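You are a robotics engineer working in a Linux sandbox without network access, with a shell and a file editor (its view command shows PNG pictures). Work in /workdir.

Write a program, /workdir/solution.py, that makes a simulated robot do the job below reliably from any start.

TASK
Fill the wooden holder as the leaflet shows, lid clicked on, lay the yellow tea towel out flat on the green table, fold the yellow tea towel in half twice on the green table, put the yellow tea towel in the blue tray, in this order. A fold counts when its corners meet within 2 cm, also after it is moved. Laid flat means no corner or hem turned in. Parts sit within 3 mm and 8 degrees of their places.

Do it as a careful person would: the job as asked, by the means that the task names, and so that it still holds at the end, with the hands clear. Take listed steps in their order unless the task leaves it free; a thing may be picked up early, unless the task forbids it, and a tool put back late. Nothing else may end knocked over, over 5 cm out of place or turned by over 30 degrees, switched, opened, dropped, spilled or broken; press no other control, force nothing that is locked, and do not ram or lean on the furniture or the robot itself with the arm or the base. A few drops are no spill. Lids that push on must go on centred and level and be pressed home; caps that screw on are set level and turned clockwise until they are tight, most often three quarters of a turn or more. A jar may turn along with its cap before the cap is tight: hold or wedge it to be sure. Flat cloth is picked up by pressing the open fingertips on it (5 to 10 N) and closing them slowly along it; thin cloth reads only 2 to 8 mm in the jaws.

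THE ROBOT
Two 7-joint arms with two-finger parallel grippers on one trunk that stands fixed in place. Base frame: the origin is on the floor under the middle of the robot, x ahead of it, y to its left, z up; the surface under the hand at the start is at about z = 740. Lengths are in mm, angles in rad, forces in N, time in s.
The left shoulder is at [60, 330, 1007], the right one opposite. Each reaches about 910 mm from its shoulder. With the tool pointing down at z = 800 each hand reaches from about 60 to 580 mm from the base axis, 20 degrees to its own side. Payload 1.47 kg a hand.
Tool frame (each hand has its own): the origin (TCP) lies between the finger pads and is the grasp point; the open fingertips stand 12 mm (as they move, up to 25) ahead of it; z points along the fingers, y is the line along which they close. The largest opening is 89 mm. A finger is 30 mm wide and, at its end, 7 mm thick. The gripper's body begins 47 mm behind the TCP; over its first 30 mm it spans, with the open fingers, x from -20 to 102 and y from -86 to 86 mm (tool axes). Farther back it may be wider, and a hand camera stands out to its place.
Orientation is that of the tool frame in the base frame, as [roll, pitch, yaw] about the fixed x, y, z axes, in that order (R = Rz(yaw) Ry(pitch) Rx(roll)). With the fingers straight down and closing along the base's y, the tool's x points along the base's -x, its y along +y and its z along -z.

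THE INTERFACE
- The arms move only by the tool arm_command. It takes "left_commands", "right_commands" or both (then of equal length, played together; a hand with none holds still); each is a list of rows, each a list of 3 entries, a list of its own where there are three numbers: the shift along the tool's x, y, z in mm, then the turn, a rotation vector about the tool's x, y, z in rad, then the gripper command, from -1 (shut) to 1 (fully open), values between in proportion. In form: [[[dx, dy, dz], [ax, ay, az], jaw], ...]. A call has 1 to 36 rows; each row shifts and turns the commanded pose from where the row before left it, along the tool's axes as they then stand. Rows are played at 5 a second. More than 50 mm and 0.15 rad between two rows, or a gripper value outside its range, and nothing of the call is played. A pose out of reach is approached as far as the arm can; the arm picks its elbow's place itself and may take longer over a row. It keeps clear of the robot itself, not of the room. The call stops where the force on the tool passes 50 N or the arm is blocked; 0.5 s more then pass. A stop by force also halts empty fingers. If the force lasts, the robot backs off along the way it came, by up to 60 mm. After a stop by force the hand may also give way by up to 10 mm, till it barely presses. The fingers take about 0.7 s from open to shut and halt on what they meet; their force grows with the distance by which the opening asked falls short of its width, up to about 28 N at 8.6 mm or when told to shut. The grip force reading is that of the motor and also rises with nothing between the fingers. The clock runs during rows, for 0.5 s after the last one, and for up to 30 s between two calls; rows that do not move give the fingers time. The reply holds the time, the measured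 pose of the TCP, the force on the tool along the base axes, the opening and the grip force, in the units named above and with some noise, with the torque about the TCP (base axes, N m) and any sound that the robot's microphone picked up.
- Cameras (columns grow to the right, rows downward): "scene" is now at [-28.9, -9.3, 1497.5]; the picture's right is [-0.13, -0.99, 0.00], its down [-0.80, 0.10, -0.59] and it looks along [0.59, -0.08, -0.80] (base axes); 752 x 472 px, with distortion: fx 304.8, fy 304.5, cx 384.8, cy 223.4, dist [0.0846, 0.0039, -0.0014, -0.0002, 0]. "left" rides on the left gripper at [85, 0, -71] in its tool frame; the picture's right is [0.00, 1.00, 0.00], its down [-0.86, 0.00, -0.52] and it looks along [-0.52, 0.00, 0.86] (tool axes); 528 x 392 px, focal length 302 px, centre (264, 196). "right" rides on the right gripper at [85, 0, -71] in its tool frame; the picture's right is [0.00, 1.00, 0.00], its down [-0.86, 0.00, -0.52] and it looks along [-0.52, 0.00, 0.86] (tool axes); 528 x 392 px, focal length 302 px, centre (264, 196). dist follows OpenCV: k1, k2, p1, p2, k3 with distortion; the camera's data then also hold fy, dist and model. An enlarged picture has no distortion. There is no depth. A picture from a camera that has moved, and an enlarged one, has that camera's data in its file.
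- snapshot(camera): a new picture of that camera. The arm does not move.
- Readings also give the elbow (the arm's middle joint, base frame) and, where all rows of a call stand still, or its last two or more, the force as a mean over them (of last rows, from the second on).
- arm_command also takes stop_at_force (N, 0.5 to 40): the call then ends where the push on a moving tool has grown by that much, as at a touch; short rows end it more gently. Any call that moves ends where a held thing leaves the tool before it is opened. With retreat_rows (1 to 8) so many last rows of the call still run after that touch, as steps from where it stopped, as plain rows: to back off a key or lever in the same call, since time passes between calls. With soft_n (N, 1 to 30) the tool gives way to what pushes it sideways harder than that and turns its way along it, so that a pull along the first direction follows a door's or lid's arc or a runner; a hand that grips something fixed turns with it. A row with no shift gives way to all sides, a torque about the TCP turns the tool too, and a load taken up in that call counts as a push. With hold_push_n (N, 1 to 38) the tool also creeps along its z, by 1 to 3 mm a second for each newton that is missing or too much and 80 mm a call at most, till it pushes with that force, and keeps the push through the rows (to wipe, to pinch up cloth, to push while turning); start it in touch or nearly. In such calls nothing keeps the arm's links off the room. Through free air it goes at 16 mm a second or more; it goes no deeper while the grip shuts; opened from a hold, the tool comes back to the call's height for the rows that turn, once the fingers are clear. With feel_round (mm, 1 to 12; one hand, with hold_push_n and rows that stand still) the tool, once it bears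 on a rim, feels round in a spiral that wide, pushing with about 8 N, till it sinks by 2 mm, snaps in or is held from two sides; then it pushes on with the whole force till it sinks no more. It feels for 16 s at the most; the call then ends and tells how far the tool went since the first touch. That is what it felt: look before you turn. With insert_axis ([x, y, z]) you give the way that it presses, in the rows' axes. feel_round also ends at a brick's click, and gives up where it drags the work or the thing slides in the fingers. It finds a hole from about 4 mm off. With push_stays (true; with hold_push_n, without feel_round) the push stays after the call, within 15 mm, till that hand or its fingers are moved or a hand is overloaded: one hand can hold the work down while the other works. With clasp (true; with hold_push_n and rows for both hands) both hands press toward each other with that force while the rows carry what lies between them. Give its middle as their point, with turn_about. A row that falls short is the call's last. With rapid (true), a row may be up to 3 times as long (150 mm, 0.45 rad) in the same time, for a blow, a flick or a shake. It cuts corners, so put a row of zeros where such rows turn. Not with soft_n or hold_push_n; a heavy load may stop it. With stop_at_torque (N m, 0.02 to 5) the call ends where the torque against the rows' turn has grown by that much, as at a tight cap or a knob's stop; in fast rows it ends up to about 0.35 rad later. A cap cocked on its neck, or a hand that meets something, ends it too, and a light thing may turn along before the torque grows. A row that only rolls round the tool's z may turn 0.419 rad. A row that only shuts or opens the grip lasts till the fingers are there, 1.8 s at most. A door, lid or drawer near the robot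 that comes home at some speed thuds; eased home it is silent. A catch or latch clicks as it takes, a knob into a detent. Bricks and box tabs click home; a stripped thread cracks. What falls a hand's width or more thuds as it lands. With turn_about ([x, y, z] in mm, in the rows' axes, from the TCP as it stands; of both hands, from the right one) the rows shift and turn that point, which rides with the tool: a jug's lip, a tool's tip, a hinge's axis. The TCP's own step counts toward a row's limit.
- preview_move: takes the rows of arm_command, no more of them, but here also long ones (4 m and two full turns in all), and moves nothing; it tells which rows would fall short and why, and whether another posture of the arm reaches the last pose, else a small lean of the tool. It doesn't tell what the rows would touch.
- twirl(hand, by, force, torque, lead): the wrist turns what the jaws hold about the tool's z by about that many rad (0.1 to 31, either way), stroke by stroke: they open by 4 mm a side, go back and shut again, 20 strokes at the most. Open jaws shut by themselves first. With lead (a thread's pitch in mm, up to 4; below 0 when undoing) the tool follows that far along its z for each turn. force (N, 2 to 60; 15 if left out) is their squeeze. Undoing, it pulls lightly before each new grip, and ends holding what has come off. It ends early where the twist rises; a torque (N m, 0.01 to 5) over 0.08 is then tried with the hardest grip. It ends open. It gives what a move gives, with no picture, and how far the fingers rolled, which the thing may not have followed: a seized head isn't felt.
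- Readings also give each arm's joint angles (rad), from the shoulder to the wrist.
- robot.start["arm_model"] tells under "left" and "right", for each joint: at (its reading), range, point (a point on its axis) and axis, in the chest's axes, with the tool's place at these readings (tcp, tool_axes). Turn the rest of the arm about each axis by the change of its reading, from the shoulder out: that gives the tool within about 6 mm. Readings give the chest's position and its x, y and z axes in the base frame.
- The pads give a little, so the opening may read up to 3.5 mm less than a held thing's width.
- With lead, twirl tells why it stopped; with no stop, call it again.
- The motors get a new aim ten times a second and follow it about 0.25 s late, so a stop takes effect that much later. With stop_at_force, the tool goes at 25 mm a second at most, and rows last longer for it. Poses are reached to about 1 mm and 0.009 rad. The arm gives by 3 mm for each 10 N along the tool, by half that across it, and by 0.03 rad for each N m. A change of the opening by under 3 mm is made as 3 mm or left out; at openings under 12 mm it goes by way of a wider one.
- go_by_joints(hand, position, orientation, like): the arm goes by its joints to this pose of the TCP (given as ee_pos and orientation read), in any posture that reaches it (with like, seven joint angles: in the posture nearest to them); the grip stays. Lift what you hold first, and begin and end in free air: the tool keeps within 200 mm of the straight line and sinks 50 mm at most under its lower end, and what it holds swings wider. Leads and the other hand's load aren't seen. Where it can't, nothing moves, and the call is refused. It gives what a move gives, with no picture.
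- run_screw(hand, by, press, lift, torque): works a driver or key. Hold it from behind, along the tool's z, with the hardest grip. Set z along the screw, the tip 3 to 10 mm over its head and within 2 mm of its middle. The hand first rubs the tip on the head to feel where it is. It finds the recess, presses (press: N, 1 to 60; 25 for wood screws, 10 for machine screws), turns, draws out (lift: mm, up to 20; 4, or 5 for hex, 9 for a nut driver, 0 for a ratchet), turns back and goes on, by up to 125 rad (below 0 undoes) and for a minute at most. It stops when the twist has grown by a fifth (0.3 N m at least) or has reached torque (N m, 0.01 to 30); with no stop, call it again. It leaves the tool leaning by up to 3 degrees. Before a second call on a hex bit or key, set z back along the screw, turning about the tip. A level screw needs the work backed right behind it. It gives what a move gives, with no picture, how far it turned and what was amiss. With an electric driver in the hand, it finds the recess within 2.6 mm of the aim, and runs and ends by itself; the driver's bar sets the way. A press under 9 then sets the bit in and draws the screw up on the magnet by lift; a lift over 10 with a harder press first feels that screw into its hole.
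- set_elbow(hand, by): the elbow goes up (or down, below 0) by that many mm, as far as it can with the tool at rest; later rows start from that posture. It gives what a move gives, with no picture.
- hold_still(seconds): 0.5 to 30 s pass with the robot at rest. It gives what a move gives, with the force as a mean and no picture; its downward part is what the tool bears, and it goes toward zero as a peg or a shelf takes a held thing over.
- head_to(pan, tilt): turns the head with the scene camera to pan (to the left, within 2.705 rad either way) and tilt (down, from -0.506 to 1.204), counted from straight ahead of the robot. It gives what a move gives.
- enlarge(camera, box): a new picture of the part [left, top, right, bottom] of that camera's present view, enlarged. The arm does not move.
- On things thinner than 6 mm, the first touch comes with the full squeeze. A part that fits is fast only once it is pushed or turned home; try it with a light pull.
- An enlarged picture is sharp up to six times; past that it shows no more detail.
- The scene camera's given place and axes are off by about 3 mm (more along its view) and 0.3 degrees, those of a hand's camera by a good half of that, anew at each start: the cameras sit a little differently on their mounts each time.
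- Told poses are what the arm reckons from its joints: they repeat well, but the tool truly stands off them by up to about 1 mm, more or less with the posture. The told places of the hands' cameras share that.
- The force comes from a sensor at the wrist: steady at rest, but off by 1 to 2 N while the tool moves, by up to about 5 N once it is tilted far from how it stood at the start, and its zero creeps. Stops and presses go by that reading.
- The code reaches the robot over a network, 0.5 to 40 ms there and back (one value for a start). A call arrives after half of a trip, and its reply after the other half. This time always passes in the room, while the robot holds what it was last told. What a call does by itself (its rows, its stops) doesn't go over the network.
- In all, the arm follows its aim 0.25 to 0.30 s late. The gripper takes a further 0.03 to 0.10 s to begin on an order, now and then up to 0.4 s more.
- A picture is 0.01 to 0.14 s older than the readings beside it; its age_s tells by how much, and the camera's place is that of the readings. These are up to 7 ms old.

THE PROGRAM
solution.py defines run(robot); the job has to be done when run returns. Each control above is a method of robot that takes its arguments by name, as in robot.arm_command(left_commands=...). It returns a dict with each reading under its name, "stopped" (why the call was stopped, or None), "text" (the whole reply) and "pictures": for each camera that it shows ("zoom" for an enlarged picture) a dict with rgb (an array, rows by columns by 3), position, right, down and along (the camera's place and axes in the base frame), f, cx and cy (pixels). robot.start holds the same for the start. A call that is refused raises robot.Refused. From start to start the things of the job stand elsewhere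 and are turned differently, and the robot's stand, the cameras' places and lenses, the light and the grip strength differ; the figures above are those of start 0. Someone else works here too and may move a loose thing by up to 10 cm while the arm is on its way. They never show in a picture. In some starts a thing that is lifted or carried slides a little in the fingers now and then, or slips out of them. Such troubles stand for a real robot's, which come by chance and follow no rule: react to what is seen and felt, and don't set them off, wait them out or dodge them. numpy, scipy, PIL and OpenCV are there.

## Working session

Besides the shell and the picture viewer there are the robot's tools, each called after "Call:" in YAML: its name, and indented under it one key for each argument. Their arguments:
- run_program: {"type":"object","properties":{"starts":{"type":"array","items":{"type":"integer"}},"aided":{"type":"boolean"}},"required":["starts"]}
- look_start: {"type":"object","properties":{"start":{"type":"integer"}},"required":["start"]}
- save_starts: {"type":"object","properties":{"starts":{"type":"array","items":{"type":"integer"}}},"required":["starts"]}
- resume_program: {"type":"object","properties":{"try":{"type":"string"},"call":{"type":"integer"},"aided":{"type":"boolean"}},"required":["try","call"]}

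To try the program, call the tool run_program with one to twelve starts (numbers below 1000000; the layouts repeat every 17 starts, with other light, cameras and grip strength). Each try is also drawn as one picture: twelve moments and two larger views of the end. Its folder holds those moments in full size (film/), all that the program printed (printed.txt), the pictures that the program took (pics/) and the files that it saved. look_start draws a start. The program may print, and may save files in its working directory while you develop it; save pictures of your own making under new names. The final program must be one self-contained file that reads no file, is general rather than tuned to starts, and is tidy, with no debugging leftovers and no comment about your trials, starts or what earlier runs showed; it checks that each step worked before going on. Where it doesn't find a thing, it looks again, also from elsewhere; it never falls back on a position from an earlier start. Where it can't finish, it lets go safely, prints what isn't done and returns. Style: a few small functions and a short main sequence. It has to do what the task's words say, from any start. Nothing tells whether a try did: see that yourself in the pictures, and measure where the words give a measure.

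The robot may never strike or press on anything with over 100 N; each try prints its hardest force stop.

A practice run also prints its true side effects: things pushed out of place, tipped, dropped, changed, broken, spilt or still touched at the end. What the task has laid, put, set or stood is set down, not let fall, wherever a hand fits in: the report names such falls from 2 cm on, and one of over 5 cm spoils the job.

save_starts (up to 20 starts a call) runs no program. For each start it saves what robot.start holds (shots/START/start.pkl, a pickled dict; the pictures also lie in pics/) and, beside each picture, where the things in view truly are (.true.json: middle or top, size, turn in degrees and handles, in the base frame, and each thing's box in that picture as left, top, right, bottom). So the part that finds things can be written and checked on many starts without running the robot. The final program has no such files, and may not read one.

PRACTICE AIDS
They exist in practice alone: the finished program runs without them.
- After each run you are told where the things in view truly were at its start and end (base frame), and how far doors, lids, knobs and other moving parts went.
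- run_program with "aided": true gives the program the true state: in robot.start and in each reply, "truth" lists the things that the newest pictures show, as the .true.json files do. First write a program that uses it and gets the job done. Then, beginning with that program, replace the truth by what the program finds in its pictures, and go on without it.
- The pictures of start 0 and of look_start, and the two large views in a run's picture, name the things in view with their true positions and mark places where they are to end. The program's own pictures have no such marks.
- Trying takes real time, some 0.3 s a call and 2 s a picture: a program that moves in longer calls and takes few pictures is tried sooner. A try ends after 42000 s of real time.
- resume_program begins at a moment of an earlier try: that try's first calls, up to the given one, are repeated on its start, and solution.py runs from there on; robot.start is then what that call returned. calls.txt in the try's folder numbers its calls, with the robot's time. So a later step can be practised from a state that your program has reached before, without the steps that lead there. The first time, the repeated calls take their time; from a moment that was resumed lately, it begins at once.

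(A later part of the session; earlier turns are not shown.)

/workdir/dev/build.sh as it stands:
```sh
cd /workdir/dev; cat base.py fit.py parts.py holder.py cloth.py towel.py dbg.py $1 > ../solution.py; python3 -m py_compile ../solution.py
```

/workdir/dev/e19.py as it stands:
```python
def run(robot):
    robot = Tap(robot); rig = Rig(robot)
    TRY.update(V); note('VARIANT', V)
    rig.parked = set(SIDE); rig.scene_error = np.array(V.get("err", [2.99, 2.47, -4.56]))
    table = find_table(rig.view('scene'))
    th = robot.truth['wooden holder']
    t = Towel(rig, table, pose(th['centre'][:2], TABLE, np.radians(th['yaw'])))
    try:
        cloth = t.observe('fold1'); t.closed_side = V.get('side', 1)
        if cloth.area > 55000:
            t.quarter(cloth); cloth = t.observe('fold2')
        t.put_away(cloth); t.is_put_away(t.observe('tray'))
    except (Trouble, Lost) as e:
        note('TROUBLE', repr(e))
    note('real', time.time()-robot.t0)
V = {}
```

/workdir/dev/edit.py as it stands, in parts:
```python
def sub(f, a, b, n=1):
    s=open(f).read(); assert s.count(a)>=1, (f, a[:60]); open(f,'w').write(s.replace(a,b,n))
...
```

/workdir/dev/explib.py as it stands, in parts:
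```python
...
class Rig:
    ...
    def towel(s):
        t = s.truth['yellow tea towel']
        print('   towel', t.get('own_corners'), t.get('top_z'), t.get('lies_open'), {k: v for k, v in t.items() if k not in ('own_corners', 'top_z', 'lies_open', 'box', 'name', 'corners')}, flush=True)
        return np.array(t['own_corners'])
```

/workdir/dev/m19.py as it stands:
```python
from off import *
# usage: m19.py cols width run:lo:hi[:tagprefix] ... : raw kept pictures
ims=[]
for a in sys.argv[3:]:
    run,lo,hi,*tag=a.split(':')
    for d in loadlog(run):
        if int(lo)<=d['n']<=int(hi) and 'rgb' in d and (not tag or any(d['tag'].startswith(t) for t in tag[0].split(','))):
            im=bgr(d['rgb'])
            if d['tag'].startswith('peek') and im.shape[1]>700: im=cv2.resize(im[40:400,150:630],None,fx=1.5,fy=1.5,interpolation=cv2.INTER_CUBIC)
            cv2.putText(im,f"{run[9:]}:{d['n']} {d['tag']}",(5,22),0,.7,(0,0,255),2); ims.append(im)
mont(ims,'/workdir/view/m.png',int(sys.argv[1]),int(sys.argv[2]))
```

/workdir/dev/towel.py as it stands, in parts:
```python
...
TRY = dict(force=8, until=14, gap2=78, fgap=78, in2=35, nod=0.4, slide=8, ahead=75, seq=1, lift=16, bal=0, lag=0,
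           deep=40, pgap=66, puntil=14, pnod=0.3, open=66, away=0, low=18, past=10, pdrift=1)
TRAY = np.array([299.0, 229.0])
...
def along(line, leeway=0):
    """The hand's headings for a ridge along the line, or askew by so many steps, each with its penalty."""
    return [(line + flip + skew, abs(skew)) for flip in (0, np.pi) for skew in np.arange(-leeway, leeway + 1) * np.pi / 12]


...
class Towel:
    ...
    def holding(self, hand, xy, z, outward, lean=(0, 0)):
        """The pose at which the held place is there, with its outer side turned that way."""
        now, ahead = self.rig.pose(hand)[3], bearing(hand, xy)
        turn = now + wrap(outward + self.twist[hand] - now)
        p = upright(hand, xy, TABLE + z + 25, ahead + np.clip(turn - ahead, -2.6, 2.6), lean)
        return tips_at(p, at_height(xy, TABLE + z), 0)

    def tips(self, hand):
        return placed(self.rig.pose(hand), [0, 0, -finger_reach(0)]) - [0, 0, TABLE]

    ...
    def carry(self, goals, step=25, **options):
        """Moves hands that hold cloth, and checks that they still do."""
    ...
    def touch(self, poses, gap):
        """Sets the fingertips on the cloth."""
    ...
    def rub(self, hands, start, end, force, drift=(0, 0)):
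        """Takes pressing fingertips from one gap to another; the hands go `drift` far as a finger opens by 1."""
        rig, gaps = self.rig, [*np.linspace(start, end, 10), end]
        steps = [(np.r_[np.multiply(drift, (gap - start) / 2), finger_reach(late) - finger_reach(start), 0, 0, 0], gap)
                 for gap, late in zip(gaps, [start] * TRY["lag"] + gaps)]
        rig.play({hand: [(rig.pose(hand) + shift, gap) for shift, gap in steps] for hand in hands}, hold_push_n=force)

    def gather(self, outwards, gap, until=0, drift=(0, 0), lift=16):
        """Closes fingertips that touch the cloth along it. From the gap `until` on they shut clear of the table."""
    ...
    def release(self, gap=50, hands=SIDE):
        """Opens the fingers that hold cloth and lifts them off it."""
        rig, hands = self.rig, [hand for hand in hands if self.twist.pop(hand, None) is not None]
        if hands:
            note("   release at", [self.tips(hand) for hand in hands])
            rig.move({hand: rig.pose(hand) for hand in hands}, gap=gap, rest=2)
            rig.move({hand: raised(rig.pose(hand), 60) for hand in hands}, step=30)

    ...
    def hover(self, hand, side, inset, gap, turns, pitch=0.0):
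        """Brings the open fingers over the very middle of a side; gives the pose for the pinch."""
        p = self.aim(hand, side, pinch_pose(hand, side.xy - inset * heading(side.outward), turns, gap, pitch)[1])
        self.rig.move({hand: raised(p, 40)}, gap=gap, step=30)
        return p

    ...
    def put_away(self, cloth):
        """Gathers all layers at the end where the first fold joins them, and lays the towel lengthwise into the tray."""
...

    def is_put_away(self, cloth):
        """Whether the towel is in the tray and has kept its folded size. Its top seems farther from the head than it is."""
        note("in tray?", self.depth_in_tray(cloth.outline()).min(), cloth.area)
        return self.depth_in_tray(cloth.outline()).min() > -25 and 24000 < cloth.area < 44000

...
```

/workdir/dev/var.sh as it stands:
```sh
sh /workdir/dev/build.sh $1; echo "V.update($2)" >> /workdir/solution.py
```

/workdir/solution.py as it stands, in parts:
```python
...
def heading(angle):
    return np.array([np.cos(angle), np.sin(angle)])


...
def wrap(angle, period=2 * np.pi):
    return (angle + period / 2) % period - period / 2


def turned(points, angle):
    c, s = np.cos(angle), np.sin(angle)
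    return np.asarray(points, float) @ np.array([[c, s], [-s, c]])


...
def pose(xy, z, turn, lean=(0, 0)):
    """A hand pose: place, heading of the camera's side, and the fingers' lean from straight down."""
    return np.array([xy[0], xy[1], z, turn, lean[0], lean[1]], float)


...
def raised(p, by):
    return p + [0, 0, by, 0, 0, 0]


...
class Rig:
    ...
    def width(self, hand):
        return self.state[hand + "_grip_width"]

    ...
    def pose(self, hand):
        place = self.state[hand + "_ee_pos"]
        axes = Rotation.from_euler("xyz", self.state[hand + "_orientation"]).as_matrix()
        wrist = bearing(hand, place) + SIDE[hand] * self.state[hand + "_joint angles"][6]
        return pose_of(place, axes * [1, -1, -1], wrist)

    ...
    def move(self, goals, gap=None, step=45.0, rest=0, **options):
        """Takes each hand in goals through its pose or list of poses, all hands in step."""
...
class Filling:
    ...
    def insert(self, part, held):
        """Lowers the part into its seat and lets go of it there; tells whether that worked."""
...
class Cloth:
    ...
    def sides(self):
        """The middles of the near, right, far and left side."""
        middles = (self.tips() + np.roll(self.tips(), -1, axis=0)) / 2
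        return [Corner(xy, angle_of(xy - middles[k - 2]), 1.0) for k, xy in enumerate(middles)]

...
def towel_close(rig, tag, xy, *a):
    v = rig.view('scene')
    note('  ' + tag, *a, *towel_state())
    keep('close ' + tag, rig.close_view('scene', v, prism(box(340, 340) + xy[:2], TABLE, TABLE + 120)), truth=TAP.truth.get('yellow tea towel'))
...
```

View /workdir/view/m.png

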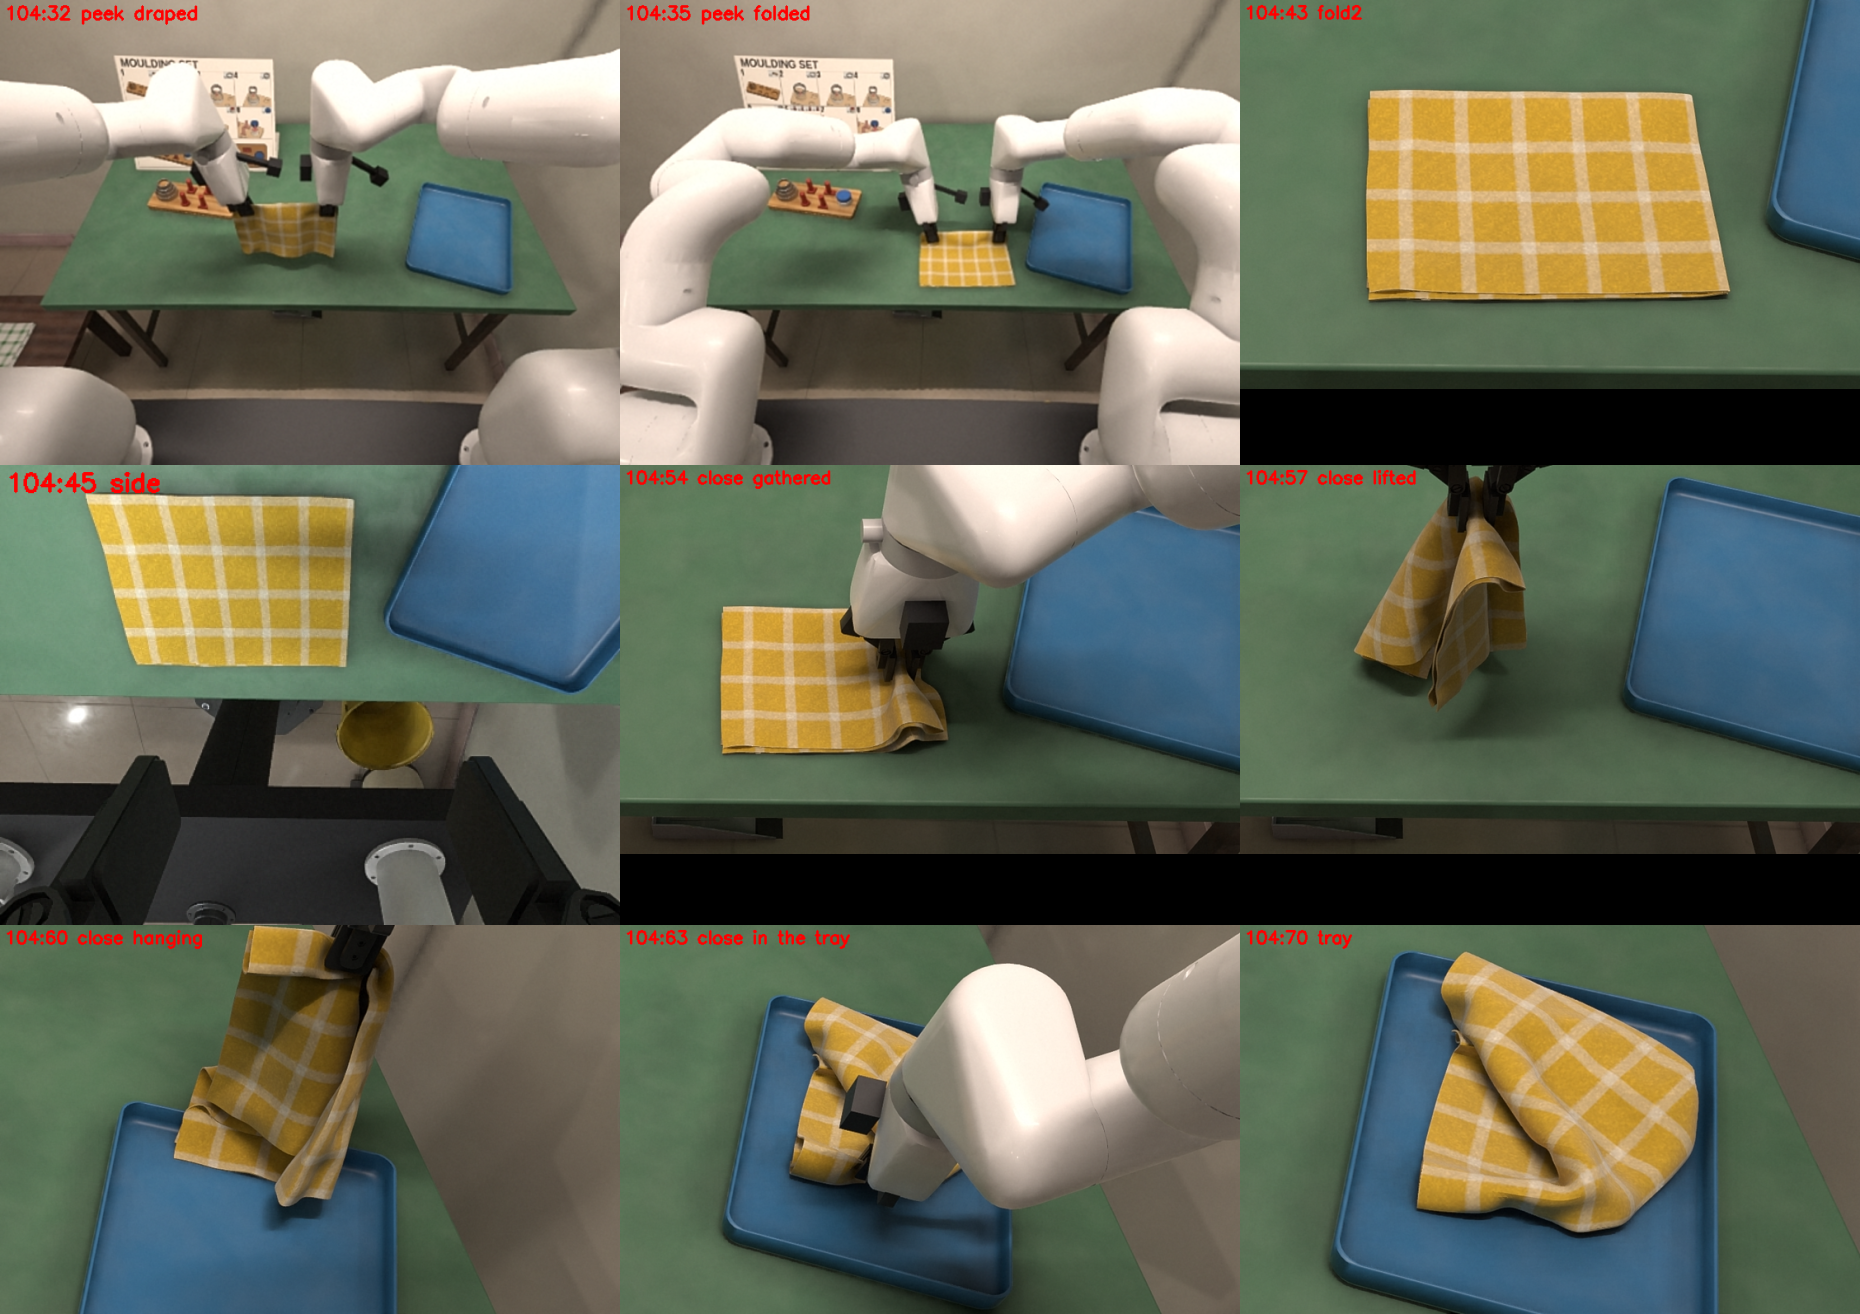

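```bash
cd /workdir; for d in runs/034_start*; do if grep -q "CARRY ridge" $d/notes.txt; then echo == $d; grep -A7 "CARRY ridge" $d/notes.txt | grep -v "band" | cut -c1-240; fi; done; grep -n -A16 "def scoop" runs/034_start68/solution.py; grep -n -A12 "def iron" runs/034_start68/solution.py
```

```text
(no output)
```

```bash
cd /workdir; grep -l "CARRY" runs/*/notes.txt; for d in $(grep -l "CARRY ridge" runs/*/notes.txt); do echo == $d; grep -A7 "CARRY ridge" $d | grep -v "band" | cut -c1-240; done; f=$(grep -l "def iron" runs/*/solution.py | tail -1); echo $f; grep -n -A16 "def scoop" $f; grep -n -A12 "def iron" $f
```

```text
runs/033_start55/notes.txt
runs/033_start58/notes.txt
runs/033_start60/notes.txt
== runs/033_start55/notes.txt
[561 1000s] CARRY ridge
[563 1005s] side right [669.89 -59.7 ] [-8.42 -5.01] -1.84 [[604, 110, 741], [600, 128, 745], [603, 128, 743], [608, 112, 742]] open 0.27 top 762.0 sides [19.  4. 17.  5.] diag [18. 18.]
[569 1021s] PINCHED right 60 16 8 ok [13.4, 'T', -0.07] 10.2 [6.5] [3.6] [1.3 0.  0. ]
[572 1027s]    release at [array([661.07, -69.99,  -0.8 ])]
[578 1032s] FOLD2 area 38 [158. 215. 167. 220.] [0.77, 0.24, 0.22, 0.08] [[583, 73, 741], [581, 87, 748], [583, 90, 745], [587, 79, 743]] open 0.27 top 761.0 sides [16.  5. 12.  7.] diag [17. 11.]
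[578 1032s] CARRY 0.0
== runs/033_start58/notes.txt
[570 979s] CARRY ridge
[570 979s] tray [ 533.87 -361.42] -0.16 {'name': 'tray', 'top': [534.0, -362.0, 744.0], 'size': [229.0, 299.0], 'yaw': -99.0}
[572 984s] side right [569.3  -70.18] [-5.7 13.1] -1.91 [[500, 100, 741], [504, 109, 747], [511, 121, 741], [509, 104, 742]] open 0.25 top 789.0 sides [12. 15. 17. 10.] diag [24.  9.]
[578 1000s] PINCHED right 60 16 8 ok [4.6, 'T', -0.09] 10.0 [7.6] [5.7] [1.24 0.   0.  ]
[580 1003s]   turned [[471, -91, 741], [472, -86, 747], [474, -72, 741], [478, -86, 742]] open 0.22 top 794.0 sides [ 8. 15. 15.  9.] diag [19.  8.]
[583 1008s]   in the tray [[465, -287, 745], [464, -281, 751], [465, -270, 745], [467, -286, 746]] open 0.19 top 798.0 sides [ 9. 13. 16.  2.] diag [17.  8.]
[586 1013s]    release at [array([ 525.41, -418.94,    7.3 ])]
== runs/033_start60/notes.txt
[539 895s] CARRY ridge
[539 895s] tray [ 599.78 -464.  ] 0.0 {'name': 'tray', 'top': [605.0, -466.0, 744.0], 'size': [229.0, 299.0], 'yaw': -91.0}
[541 899s] side right [ 630.09 -105.07] [-16.1    8.87] -1.08 [[466, -7, 747], [454, -27, 741], [453, -11, 741], [462, 0, 752]] open 0.25 top 778.0 sides [24. 16. 18.  9.] diag [15. 30.]
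[547 915s] PINCHED right 60 16 8 ok [7.4, 'T', -0.07] 9.6 [6.7] [2.4] [-1.08  0.    0.  ]
[549 919s]   turned [[574, -159, 747], [514, -143, 741], [523, -130, 741], [536, -130, 752]] open 0.26 top 780.0 sides [62. 16. 17. 48.] diag [59. 28.]
[552 924s]   in the tray [[579, -382, 755], [508, -346, 771], [516, -333, 774], [531, -339, 785]] open 0.26 top 785.0 sides [81. 16. 20. 71.] diag [82. 28.]
[555 933s]    release at [array([ 599.39, -522.73,    7.2 ])]
runs/033_start62/solution.py
1569:    def scoop(self, crease):
1570-        """Grips all layers at the middle of the crease: one finger pins them while the other pushes them up."""
1571-        ahead, gap = heading(crease.outward), 78
1572-        if TRY["carry"] == "ridge":
1573-            p = self.aim("right", crease, pinch_pose("right", crease.xy - 24 * ahead, crease.outward, 60, 0)[1])
1574-            if not self.pinch({"right": (p, crease.outward)}, 60, 16):
1575-                raise Lost
1576-            return 24
1577-        p = self.aim("right", crease, pinch_pose("right", crease.xy - 21 * ahead, crease.outward + np.pi / 2, gap, 0)[1])
1578-        p = tips_at(p - np.r_[0, 0, 0, 0, TRY["carry"] * ahead], placed(p, [0, 0, -finger_reach(gap)]), gap)
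1579-        if not self.pinch({"right": (p, crease.outward)}, gap, 0, -ahead) or self.rig.width("right") < 7:
1580-            raise Lost
1581-        return 45
1582-
1583-    def put_away(self, cloth):
1584-        """Draws the folded towel by its crease over the rim into the tray."""
1585-        hand, crease, (tray, turn) = "right", cloth.sides()[1], self.tray
1431:    def iron(self, gap, shifts, force=3):
1432-        """Sets the held ridges on the table and opens the fingers along them, while each hand makes its shift."""
1433-        rig = self.rig
1434-        rig.move({hand: raised(rig.pose(hand), -self.tips(hand)[2] - 6) for hand in shifts}, step=4, stop_at_force=2)
1435-        rig.play({hand: [(rig.pose(hand) + np.r_[shift * g / gap, finger_reach(g) - finger_reach(0), 0, 0, 0], g)
1436-                         for g in np.linspace(0, gap, 1 + int(gap / 8))] for hand, shift in shifts.items()}, hold_push_n=force)
1437-        self.release(gap)
1438-
1439-    def let_lie(self, facing):
1440-        """Lets go of a hem so that it unrolls the way it faces."""
1441-        gap, line = TRY["hgap"] + TRY["wider"], heading(self.edge()[3])
1442-        self.iron(gap, {hand: gap / 2 * heading(facing) + TRY["apart"] * side * line for hand, side in SIDE.items()})
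1443-
```

```bash
cd /workdir/dev; cat edit.py; cp towel.py towel8.py; cat > /tmp/ed1.py <<'EOF'
import re
s=open('/workdir/dev/towel.py').read()
a=s.index('    def put_away(self, cloth):'); b=s.index('    def is_put_away')
s=s[:a]+'''    def put_away(self, cloth):
        """Slides the folded towel up to the tray, gathers all its layers and draws it in, with the crease ahead."""
        rig, hand, gap, crease, (tray, turn) = self.rig, "right", TRY["pgap"], cloth.sides()[2], self.tray
        outward, across = turn - np.pi / 2, TRY["across"]
        way, swing = heading(outward), wrap(outward - crease.outward)
        self.touch({hand: self.hover(hand, crease, TRY["deep"], gap, [(crease.outward + across * np.pi / 2, 0)])}, gap)
        p = rig.pose(hand)
        rig.move({hand: [pose(tray - (short + TRY["deep"]) * way, p[2], p[3] + swing) for short in (208, 143)]}, step=12, hold_push_n=4)
        self.gather({hand: outward}, gap, TRY["puntil"], across * way)
        towel_close(self.rig, "gathered", tray - 190 * way)
        for leg in TRY["way"]:
            self.carry({hand: [self.holding(hand, tray + far * way, z, outward, nod * way) for far, z, nod in leg]}, 12)
            towel_close(self.rig, "carried", tray - 50 * way)
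        if TRY["rub"]:
            rig.move({hand: raised(rig.pose(hand), -self.tips(hand)[2] - 4)}, step=4, stop_at_force=2)
            self.rub([hand], rig.width(hand), TRY["open"], TRY["rub"], across * way)
        self.release(TRY["open"])

'''+s[b:]
s=s.replace("deep=40, pgap=66, puntil=14, pnod=0.3, open=66, away=0, low=18, past=10, pdrift=1)","deep=20, pgap=80, puntil=14, open=84, across=0, rub=4, way=[[(-163, 52, 0), (-50, 52, 0)], [(20, 40, 0), (68, 22, 0)]])")
open('/workdir/dev/towel.py','w').write(s)
EOF
python3 /tmp/ed1.py; sh var.sh e19.py "{}"; tail -3 ../solution.py
```

```text
def sub(f, a, b, n=1):
    s=open(f).read(); assert s.count(a)>=1, (f, a[:60]); open(f,'w').write(s.replace(a,b,n))
def between(f, a, b, new):
    s=open(f).read(); i=s.index(a); j=s.index(b,i) if b else len(s); open(f,'w').write(s[:i]+new+s[j:])
    note('real', time.time()-robot.t0)
V = {}
V.update({})
```

Call:
resume_program:
  try: "043_start104"
  call: 357
  aided: true

```text
start 104: the program ran to its end; ended at 630 s after 29 calls; force stops 0; side effects: none; picture: runs/044_start104/film.png
truly, at the start (base frame, mm): wooden holder middle [686.0, 314.0, 769.0], turned -99.0 degrees; large pastry ring middle [475.0, 295.0, 748.0], turned 10.0 degrees; medium pastry ring middle [542.0, 523.0, 748.0], turned 18.0 degrees; small pastry ring middle [546.0, 115.0, 748.0], turned -160.0 degrees; tiny pastry ring middle [547.0, 214.0, 748.0], turned 79.0 degrees; round cake stamp middle [638.0, 472.0, 765.0], turned 109.0 degrees; square cake stamp middle [575.0, 409.0, 765.0], turned -58.0 degrees; triangular cake stamp middle [462.0, 562.0, 765.0], turned -26.0 degrees; oblong cake stamp middle [518.0, 374.0, 765.0], turned -89.0 degrees; dye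 pot middle [405.0, 73.0, 755.0], turned 179.0 degrees; dye pot lid middle [450.0, 388.0, 746.0], turned -165.0 degrees; yellow tea towel middle [530.0, -25.0, 760.0], its own corners [[450.0, -92.0, 741.0], [601.0, -119.0, 745.0], [663.0, 38.0, 741.0], [505.0, 100.0, 741.0]], 25% lying open; green table top [715.0, 0.0, 740.0], turned -90.0 degrees; tray top [595.0, -363.0, 744.0], turned -114.0 degrees
truly, at the end (base frame, mm): wooden holder middle [686.0, 314.0, 769.0], turned -99.0 degrees; large pastry ring middle [698.0, 392.0, 766.0], turned 17.0 degrees; medium pastry ring middle [698.0, 392.0, 776.0], turned 2.0 degrees; small pastry ring middle [698.0, 391.0, 786.0], turned 120.0 degrees; tiny pastry ring middle [698.0, 391.0, 796.0], turned 99.0 degrees; round cake stamp middle [664.0, 336.0, 775.0], turned 81.0 degrees; square cake stamp middle [714.0, 329.0, 775.0], turned -99.0 degrees; triangular cake stamp middle [659.0, 284.0, 775.0], turned -99.0 degrees; oblong cake stamp middle [706.0, 277.0, 775.0], turned -99.0 degrees; dye pot middle [672.0, 228.0, 765.0], turned -154.0 degrees; dye pot lid middle [672.0, 228.0, 781.0], turned 178.0 degrees; yellow tea towel middle [562.0, -371.0, 757.0], its own corners [[627.0, -288.0, 780.0], [629.0, -290.0, 783.0], [626.0, -300.0, 769.0], [632.0, -292.0, 774.0]], 19% lying open; green table top [715.0, 0.0, 740.0], turned -90.0 degrees; tray top [571.0, -397.0, 744.0], turned -108.0 degrees; blue tray middle [571.0, -397.0, 752.0], turned -108.0 degrees
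```

```bash
cd /workdir/dev; cut -c1-250 ../runs/044_start104/notes.txt; python3 m19.py 3 620 044_start104:0:70
```

```text
[0 591s] VARIANT {}
[3 591s] FOLD1 area 39 [226. 159. 223. 167.] [0.79, 0.65, 0.51, 0.37] [[412, 14, 742], [411, 15, 743], [415, 14, 745], [421, 17, 741]] open 0.26 top 752.0 sides [ 2.  5.  8. 10.] diag [ 4. 10.]
[5 595s]    band 231.74 4.36
[5 595s] side right [580.08 -97.32] [-7.68  4.17] 0.03 [[412, 14, 742], [411, 15, 743], [415, 14, 745], [421, 17, 741]] open 0.26 top 752.0 sides [ 2.  5.  8. 10.] diag [ 4. 10.]
[13 611s] PINCHED right 80 14 8 ok [1.6] [1.6] [-1.9 -0.   0. ] [[6.7, -0.06]]
[14 611s]   gathered [[574, -35, 742], [574, -33, 744], [583, -51, 746], [583, -38, 741]] open 0.25 top 775.0 sides [ 3. 20. 14. 10.] diag [19. 11.]
[17 614s]   carried [[652, -158, 742], [653, -157, 744], [651, -177, 746], [658, -165, 741]] open 0.2 top 799.0 sides [ 2. 20. 15.  9.] diag [19. 10.]
[20 617s]   carried [[629, -274, 782], [630, -274, 786], [628, -290, 777], [634, -280, 779]] open 0.2 top 795.0 sides [ 4. 18. 12.  8.] diag [17. 10.]
[23 624s]    release at [array([ 550.99, -462.95,   -4.  ])]
[29 630s] TRAY area 28 [158. 146. 141. 171.] [0.35, 0.21, 0.09, 0.08, 0.04] [[627, -288, 780], [629, -290, 783], [626, -300, 769], [632, -292, 774]] open 0.19 top 792.0 sides [ 4. 17. 11.  9.] diag [16. 10.]
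[29 630s] in tray? 0.06 28045.31
[29 630s] real 222.0
```

View /workdir/view/m.png

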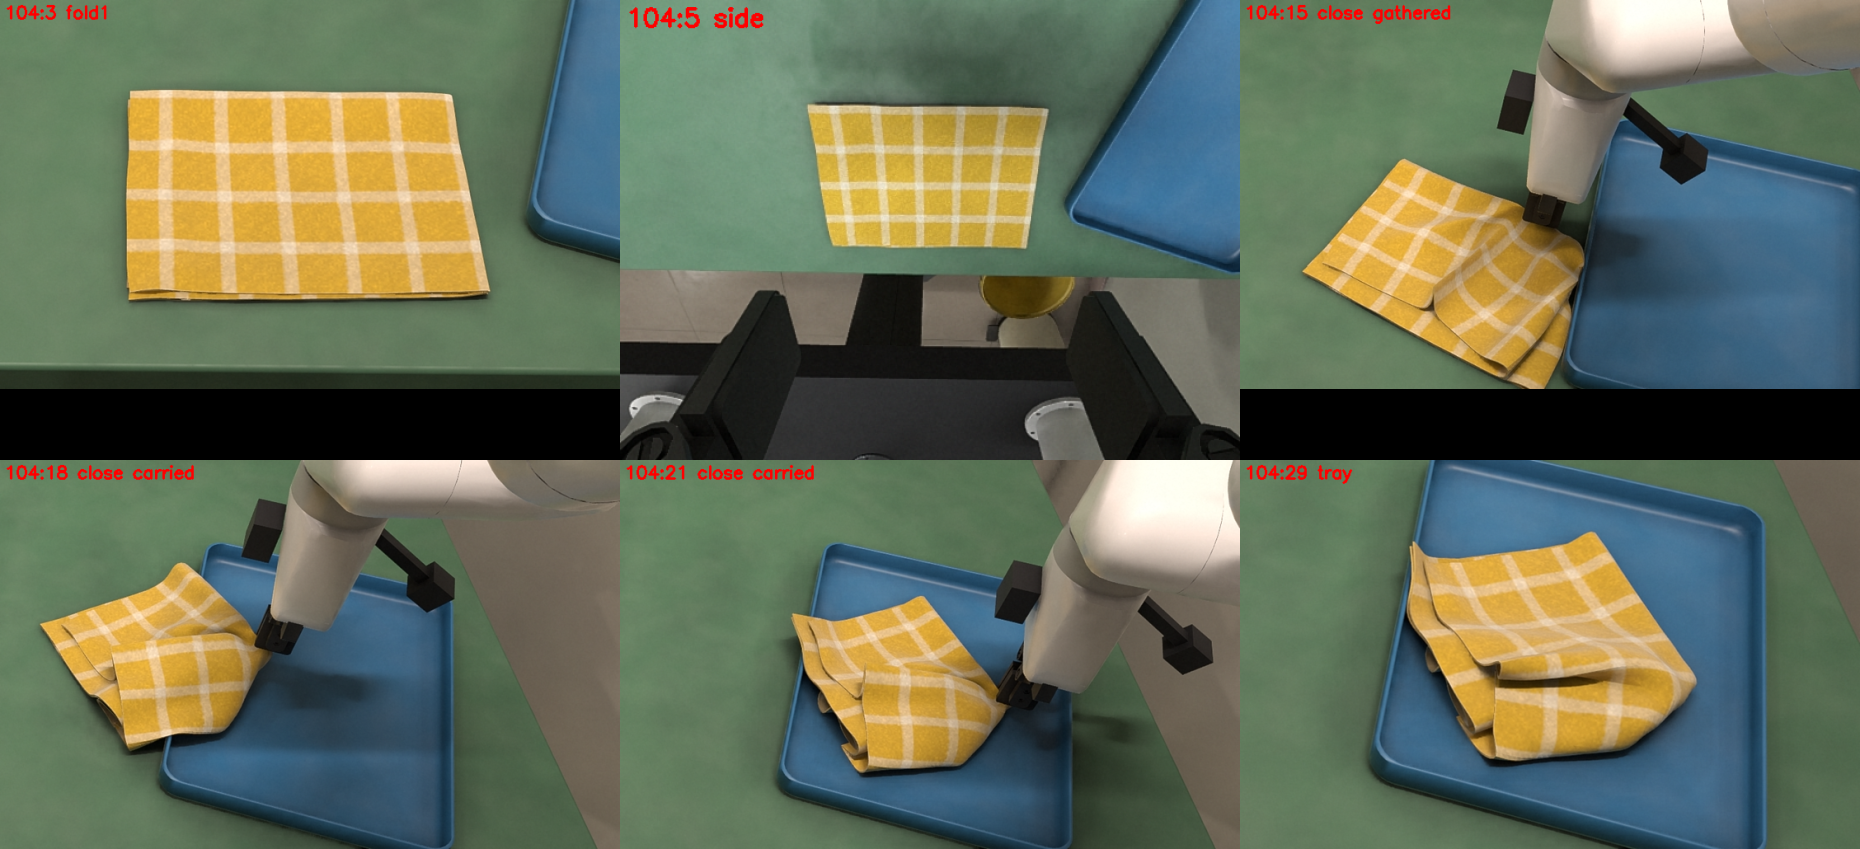

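```bash
cd /workdir/dev; sh var.sh e19.py "dict(across=1, deep=58, pgap=78, open=78, rub=4, way=[[(-190,52,0),(-60,52,0)],[(-10,40,0),(32,40,0)],[(0,14,0)]])"; tail -1 ../solution.py
```

```text
V.update(dict(across=1, deep=58, pgap=78, open=78, rub=4, way=[[(-190,52,0),(-60,52,0)],[(-10,40,0),(32,40,0)],[(0,14,0)]]))
```

Call:
resume_program:
  try: "043_start104"
  call: 357
  aided: true

```text
start 104: the program ran to its end; ended at 629 s after 32 calls; force stops 0; side effects: none; picture: runs/045_start104/film.png
truly, at the start (base frame, mm): wooden holder middle [686.0, 314.0, 769.0], turned -99.0 degrees; large pastry ring middle [475.0, 295.0, 748.0], turned 10.0 degrees; medium pastry ring middle [542.0, 523.0, 748.0], turned 18.0 degrees; small pastry ring middle [546.0, 115.0, 748.0], turned -160.0 degrees; tiny pastry ring middle [547.0, 214.0, 748.0], turned 79.0 degrees; round cake stamp middle [638.0, 472.0, 765.0], turned 109.0 degrees; square cake stamp middle [575.0, 409.0, 765.0], turned -58.0 degrees; triangular cake stamp middle [462.0, 562.0, 765.0], turned -26.0 degrees; oblong cake stamp middle [518.0, 374.0, 765.0], turned -89.0 degrees; dye pot middle [405.0, 73.0, 755.0], turned 179.0 degrees; dye pot lid middle [450.0, 388.0, 746.0], turned -165.0 degrees; yellow tea towel middle [530.0, -25.0, 760.0], its own corners [[450.0, -92.0, 741.0], [601.0, -119.0, 745.0], [663.0, 38.0, 741.0], [505.0, 100.0, 741.0]], 25% lying open; green table top [715.0, 0.0, 740.0], turned -90.0 degrees; tray top [595.0, -363.0, 744.0], turned -114.0 degrees
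truly, at the end (base frame, mm): wooden holder middle [686.0, 314.0, 769.0], turned -99.0 degrees; large pastry ring middle [698.0, 392.0, 766.0], turned 17.0 degrees; medium pastry ring middle [698.0, 392.0, 776.0], turned 2.0 degrees; small pastry ring middle [698.0, 391.0, 786.0], turned 120.0 degrees; tiny pastry ring middle [698.0, 391.0, 796.0], turned 99.0 degrees; round cake stamp middle [664.0, 336.0, 775.0], turned 81.0 degrees; square cake stamp middle [714.0, 329.0, 775.0], turned -99.0 degrees; triangular cake stamp middle [659.0, 284.0, 775.0], turned -99.0 degrees; oblong cake stamp middle [706.0, 277.0, 775.0], turned -99.0 degrees; dye pot middle [672.0, 228.0, 765.0], turned -154.0 degrees; dye pot lid middle [672.0, 228.0, 781.0], turned 178.0 degrees; yellow tea towel middle [583.0, -403.0, 757.0], its own corners [[687.0, -366.0, 746.0], [693.0, -368.0, 748.0], [701.0, -374.0, 749.0], [683.0, -367.0, 745.0]], 17% lying open; green table top [715.0, 0.0, 740.0], turned -90.0 degrees; tray top [571.0, -397.0, 744.0], turned -108.0 degrees; blue tray middle [571.0, -397.0, 752.0], turned -108.0 degrees
```

```bash
cd /workdir/dev; r=$(ls ../runs | tail -1); echo $r; cut -c1-250 ../runs/$r/notes.txt; python3 m19.py 3 620 $r:0:70:close,tray
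```

```text
045_start104
[0 591s] VARIANT {'across': 1, 'deep': 58, 'pgap': 78, 'open': 78, 'rub': 4, 'way': [[(-190, 52, 0), (-60, 52, 0)], [(-10, 40, 0), (32, 40, 0)], [(0, 14, 0)]]}
[3 591s] FOLD1 area 39 [225. 159. 223. 167.] [0.79, 0.77, 0.62, 0.36] [[412, 14, 742], [411, 15, 743], [415, 14, 745], [421, 17, 741]] open 0.26 top 752.0 sides [ 2.  5.  8. 10.] diag [ 4. 10.]
[5 596s]    band 208.37 -6.3
[5 596s] side right [580.22 -97.74] [-2.11 -6.34] 0.02 [[412, 14, 742], [411, 15, 743], [415, 14, 745], [421, 17, 741]] open 0.26 top 752.0 sides [ 2.  5.  8. 10.] diag [ 4. 10.]
[13 612s] PINCHED right 78 14 8 ok [11.1] [11.1] [-0.32 -0.01 -0.01] [[8.0, -0.03]]
[14 612s]   gathered [[785, -142, 742], [786, -142, 744], [785, -147, 746], [784, -152, 741]] open 0.19 top 794.0 sides [ 2.  5.  7. 10.] diag [ 6. 11.]
[17 616s]   carried [[707, -280, 741], [709, -282, 743], [714, -287, 749], [709, -282, 741]] open 0.17 top 824.0 sides [ 3.  9. 11.  3.] diag [13.  2.]
[20 618s]   carried [[682, -368, 747], [685, -370, 749], [688, -377, 750], [683, -367, 745]] open 0.17 top 812.0 sides [ 4.  8. 12.  2.] diag [11.  5.]
[23 620s]   carried [[686, -366, 746], [692, -369, 748], [699, -374, 749], [683, -367, 745]] open 0.15 top 790.0 sides [ 7.  9. 18.  3.] diag [16. 10.]
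[26 624s]    release at [array([ 562.37, -432.45,    6.8 ])]
[32 628s] TRAY area 25 [103. 198. 137. 219.] [0.29, 0.26, 0.08, 0.07, 0.03] [[687, -366, 746], [693, -368, 748], [701, -374, 749], [683, -367, 745]] open 0.17 top 788.0 sides [ 7. 10. 20.  4.] diag [16. 10.]
[32 628s] in tray? 4.3 25278.12
[32 628s] real 286.18
```

View /workdir/view/m.png

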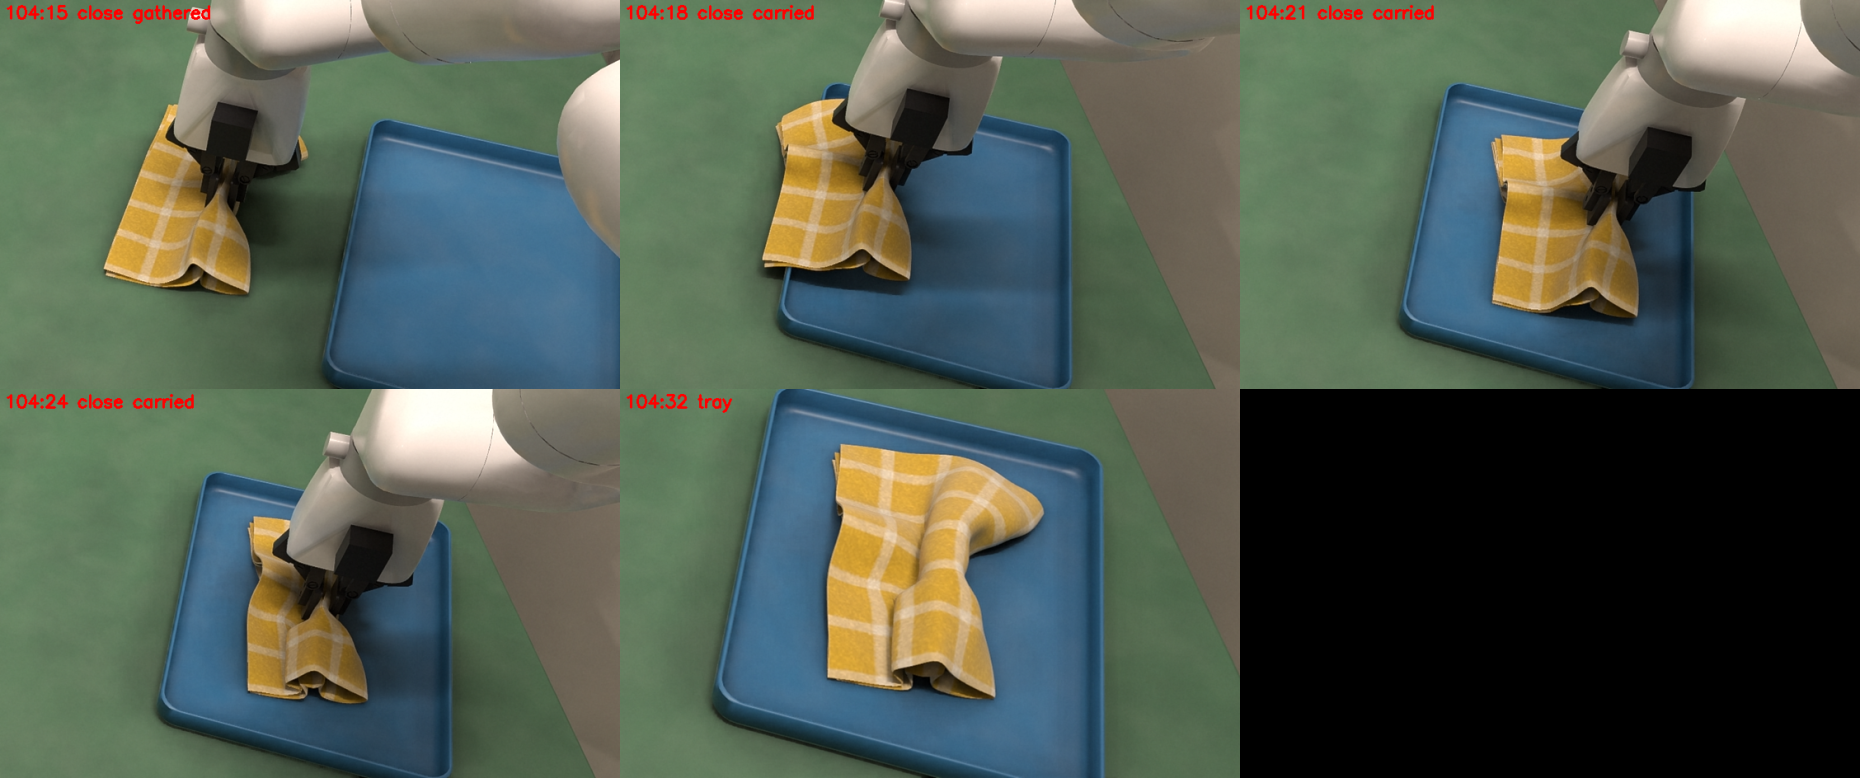

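```bash
cd /workdir/dev; cat > /tmp/ed2.py <<'EOF'
import sys; sys.path.insert(0,'/workdir/dev')
from edit import *
f='/workdir/dev/towel.py'
sub(f,'''    def is_put_away''','''    def put_away_end(self, cloth):
        rig, hand, gap, end, (tray, turn) = self.rig, "right", TRY["pgap"], cloth.sides()[1], self.tray
        outward = turn - np.pi / 2
        way, ahead = heading(outward), heading(end.outward + np.pi / 2)
        p = self.hover(hand, end, TRY["inset"], gap, along(end.outward)) + np.r_[(79 - TRY["deep"]) * ahead, 0, 0, 0, 0]
        self.touch({hand: p}, gap)
        self.gather({hand: end.outward}, gap, TRY["puntil"], TRY["pdrift"] * ahead)
        towel_close(self.rig, "gathered", tray - 190 * way)
        for leg in TRY["way"]:
            self.carry({hand: [self.holding(hand, tray + far * way, z, outward, nod * way) for far, z, nod in leg]}, 12)
            towel_close(self.rig, "carried", tray - 50 * way)
        if TRY["rub"]:
            rig.move({hand: raised(rig.pose(hand), -self.tips(hand)[2] - 4)}, step=4, stop_at_force=2)
            self.rub([hand], rig.width(hand), TRY["open"], TRY["rub"], TRY["odrift"] * heading(turn))
        self.release(TRY["open"])

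    def is_put_away''')
sub('/workdir/dev/e19.py',"t.put_away(cloth);","getattr(t, V.get('how', 'put_away'))(cloth);")
EOF
python3 /tmp/ed2.py; sh var.sh e19.py "dict(how='put_away_end', inset=26, deep=60, pgap=78, pdrift=1, odrift=0, open=78, rub=4, way=[[(-150,62,0),(-70,62,0)],[(20,55,0),(85,20,0)]])"; tail -1 ../solution.py
```

```text
V.update(dict(how='put_away_end', inset=26, deep=60, pgap=78, pdrift=1, odrift=0, open=78, rub=4, way=[[(-150,62,0),(-70,62,0)],[(20,55,0),(85,20,0)]]))
```

Call:
resume_program:
  try: "043_start104"
  call: 357
  aided: true

```text
start 104: the program ran to its end; ended at 631 s after 28 calls; force stops 0; side effects: none; picture: runs/046_start104/film.png
truly, at the start (base frame, mm): wooden holder middle [686.0, 314.0, 769.0], turned -99.0 degrees; large pastry ring middle [475.0, 295.0, 748.0], turned 10.0 degrees; medium pastry ring middle [542.0, 523.0, 748.0], turned 18.0 degrees; small pastry ring middle [546.0, 115.0, 748.0], turned -160.0 degrees; tiny pastry ring middle [547.0, 214.0, 748.0], turned 79.0 degrees; round cake stamp middle [638.0, 472.0, 765.0], turned 109.0 degrees; square cake stamp middle [575.0, 409.0, 765.0], turned -58.0 degrees; triangular cake stamp middle [462.0, 562.0, 765.0], turned -26.0 degrees; oblong cake stamp middle [518.0, 374.0, 765.0], turned -89.0 degrees; dye pot middle [405.0, 73.0, 755.0], turned 179.0 degrees; dye pot lid middle [450.0, 388.0, 746.0], turned -165.0 degrees; yellow tea towel middle [530.0, -25.0, 760.0], its own corners [[450.0, -92.0, 741.0], [601.0, -119.0, 745.0], [663.0, 38.0, 741.0], [505.0, 100.0, 741.0]], 25% lying open; green table top [715.0, 0.0, 740.0], turned -90.0 degrees; tray top [595.0, -363.0, 744.0], turned -114.0 degrees
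truly, at the end (base frame, mm): wooden holder middle [686.0, 314.0, 769.0], turned -99.0 degrees; large pastry ring middle [698.0, 392.0, 766.0], turned 17.0 degrees; medium pastry ring middle [698.0, 392.0, 776.0], turned 2.0 degrees; small pastry ring middle [698.0, 391.0, 786.0], turned 120.0 degrees; tiny pastry ring middle [698.0, 391.0, 796.0], turned 99.0 degrees; round cake stamp middle [664.0, 336.0, 775.0], turned 81.0 degrees; square cake stamp middle [714.0, 329.0, 775.0], turned -99.0 degrees; triangular cake stamp middle [659.0, 284.0, 775.0], turned -99.0 degrees; oblong cake stamp middle [706.0, 277.0, 775.0], turned -99.0 degrees; dye pot middle [672.0, 228.0, 765.0], turned -154.0 degrees; dye pot lid middle [672.0, 228.0, 781.0], turned 178.0 degrees; yellow tea towel middle [569.0, -392.0, 755.0], its own corners [[521.0, -272.0, 745.0], [519.0, -273.0, 746.0], [526.0, -274.0, 749.0], [530.0, -272.0, 745.0]], 20% lying open; green table top [715.0, 0.0, 740.0], turned -90.0 degrees; tray top [571.0, -397.0, 744.0], turned -108.0 degrees; blue tray middle [571.0, -397.0, 752.0], turned -108.0 degrees
```

```bash
cd /workdir/dev; r=$(ls ../runs | tail -1); echo $r; cut -c1-250 ../runs/$r/notes.txt; python3 m19.py 2 620 $r:0:70:close,tray
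```

```text
046_start104
[0 591s] VARIANT {'how': 'put_away_end', 'inset': 26, 'deep': 60, 'pgap': 78, 'pdrift': 1, 'odrift': 0, 'open': 78, 'rub': 4, 'way': [[(-150, 62, 0), (-70, 62, 0)], [(20, 55, 0), (85, 20, 0)]]}
[3 591s] FOLD1 area 39 [225. 159. 223. 167.] [0.79, 0.77, 0.62, 0.36] [[412, 14, 742], [411, 15, 743], [415, 14, 745], [421, 17, 741]] open 0.26 top 752.0 sides [ 2.  5.  8. 10.] diag [ 4. 10.]
[5 596s]    band 166.09 -3.93
[5 596s] side right [ 500.67 -211.46] [-3.99  3.42] -1.55 [[412, 14, 742], [411, 15, 743], [415, 14, 745], [421, 17, 741]] open 0.26 top 752.0 sides [ 2.  5.  8. 10.] diag [ 4. 10.]
[12 612s] PINCHED right 78 14 8 ok [7.6] [7.6] [1.59 0.   0.  ] [[8.3, -0.13]]
[13 612s]   gathered [[413, 9, 742], [412, 10, 744], [418, 11, 745], [423, 12, 741]] open 0.2 top 792.0 sides [ 2.  6.  6. 10.] diag [ 6. 12.]
[16 617s]   carried [[540, -155, 742], [539, -153, 744], [547, -153, 746], [550, -151, 741]] open 0.16 top 831.0 sides [ 3.  8.  6. 11.] diag [ 8. 12.]
[19 621s]   carried [[521, -272, 745], [519, -274, 746], [527, -274, 749], [530, -271, 745]] open 0.18 top 792.0 sides [3. 9. 6. 9.] diag [ 7. 11.]
[22 626s]    release at [array([ 544.62, -479.3 ,    4.3 ])]
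[28 631s] TRAY area 29 [203.  73. 230. 171.] [0.45, 0.24, 0.11, 0.05, 0.05] [[521, -272, 745], [519, -273, 746], [526, -274, 749], [530, -272, 745]] open 0.2 top 784.0 sides [2. 8. 6. 9.] diag [ 7. 11.]
[28 631s] in tray? -13.5 29435.94
[28 631s] real 234.16
```

View /workdir/view/m.png

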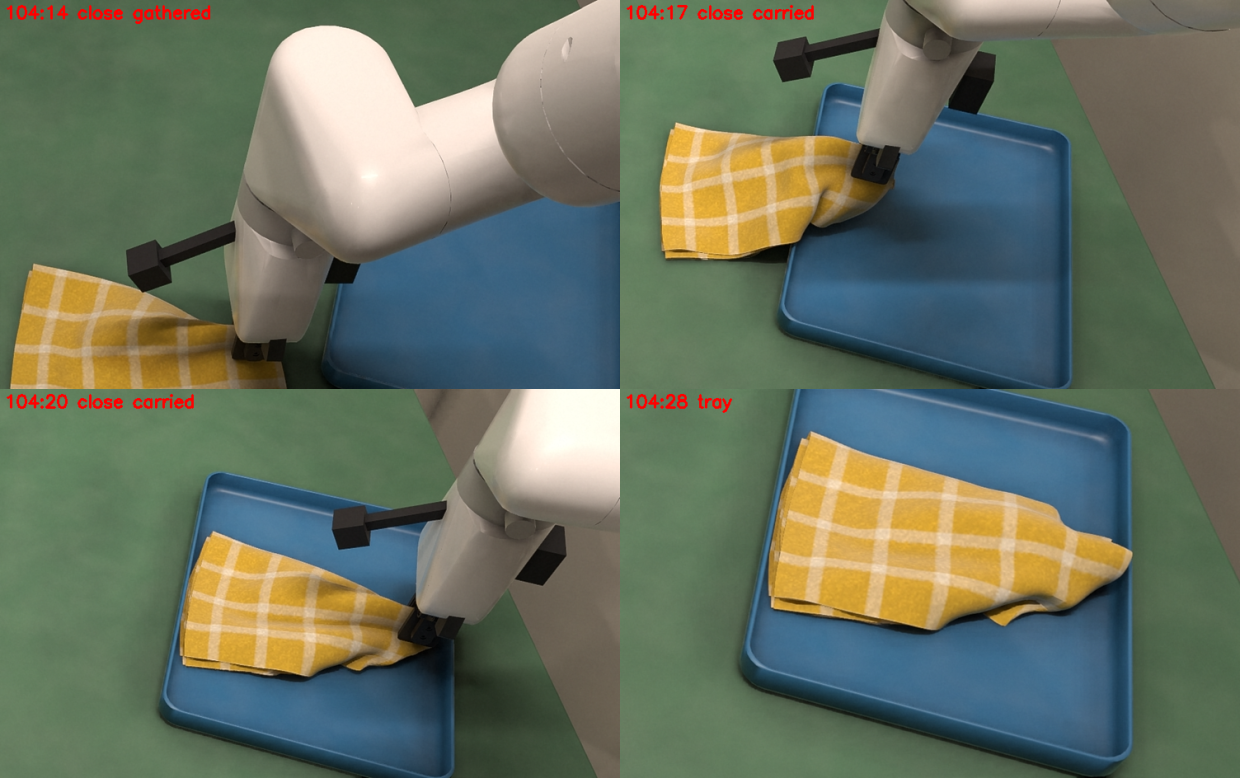

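```bash
cd /workdir/dev; cat > /tmp/ed3.py <<'EOF'
import sys; sys.path.insert(0,'/workdir/dev')
from edit import *
f='/workdir/dev/towel.py'
s=open(f).read()
i=s.index('def put_away_end')
s=s[:i]+s[i:].replace("self.holding(hand, tray + far * way, z, outward, nod * way) for far, z, nod in leg","self.holding(hand, tray + turned([far, aside], outward), z, outward + twist, nod * heading(turn)) for far, aside, z, twist, nod in leg",1)
open(f,'w').write(s)
EOF
python3 /tmp/ed3.py; sh var.sh e19.py "dict(how='put_away_end', inset=26, deep=52, pgap=78, pdrift=1, odrift=1, open=70, rub=4, way=[[(-165,-25,105,0,0),(-70,-25,105,0,0)],[(20,-25,105,0,0),(48,-25,90,0,0)],[(76,35,20,0,0)]])"; tail -1 ../solution.py
```

```text
V.update(dict(how='put_away_end', inset=26, deep=52, pgap=78, pdrift=1, odrift=1, open=70, rub=4, way=[[(-165,-25,105,0,0),(-70,-25,105,0,0)],[(20,-25,105,0,0),(48,-25,90,0,0)],[(76,35,20,0,0)]]))
```

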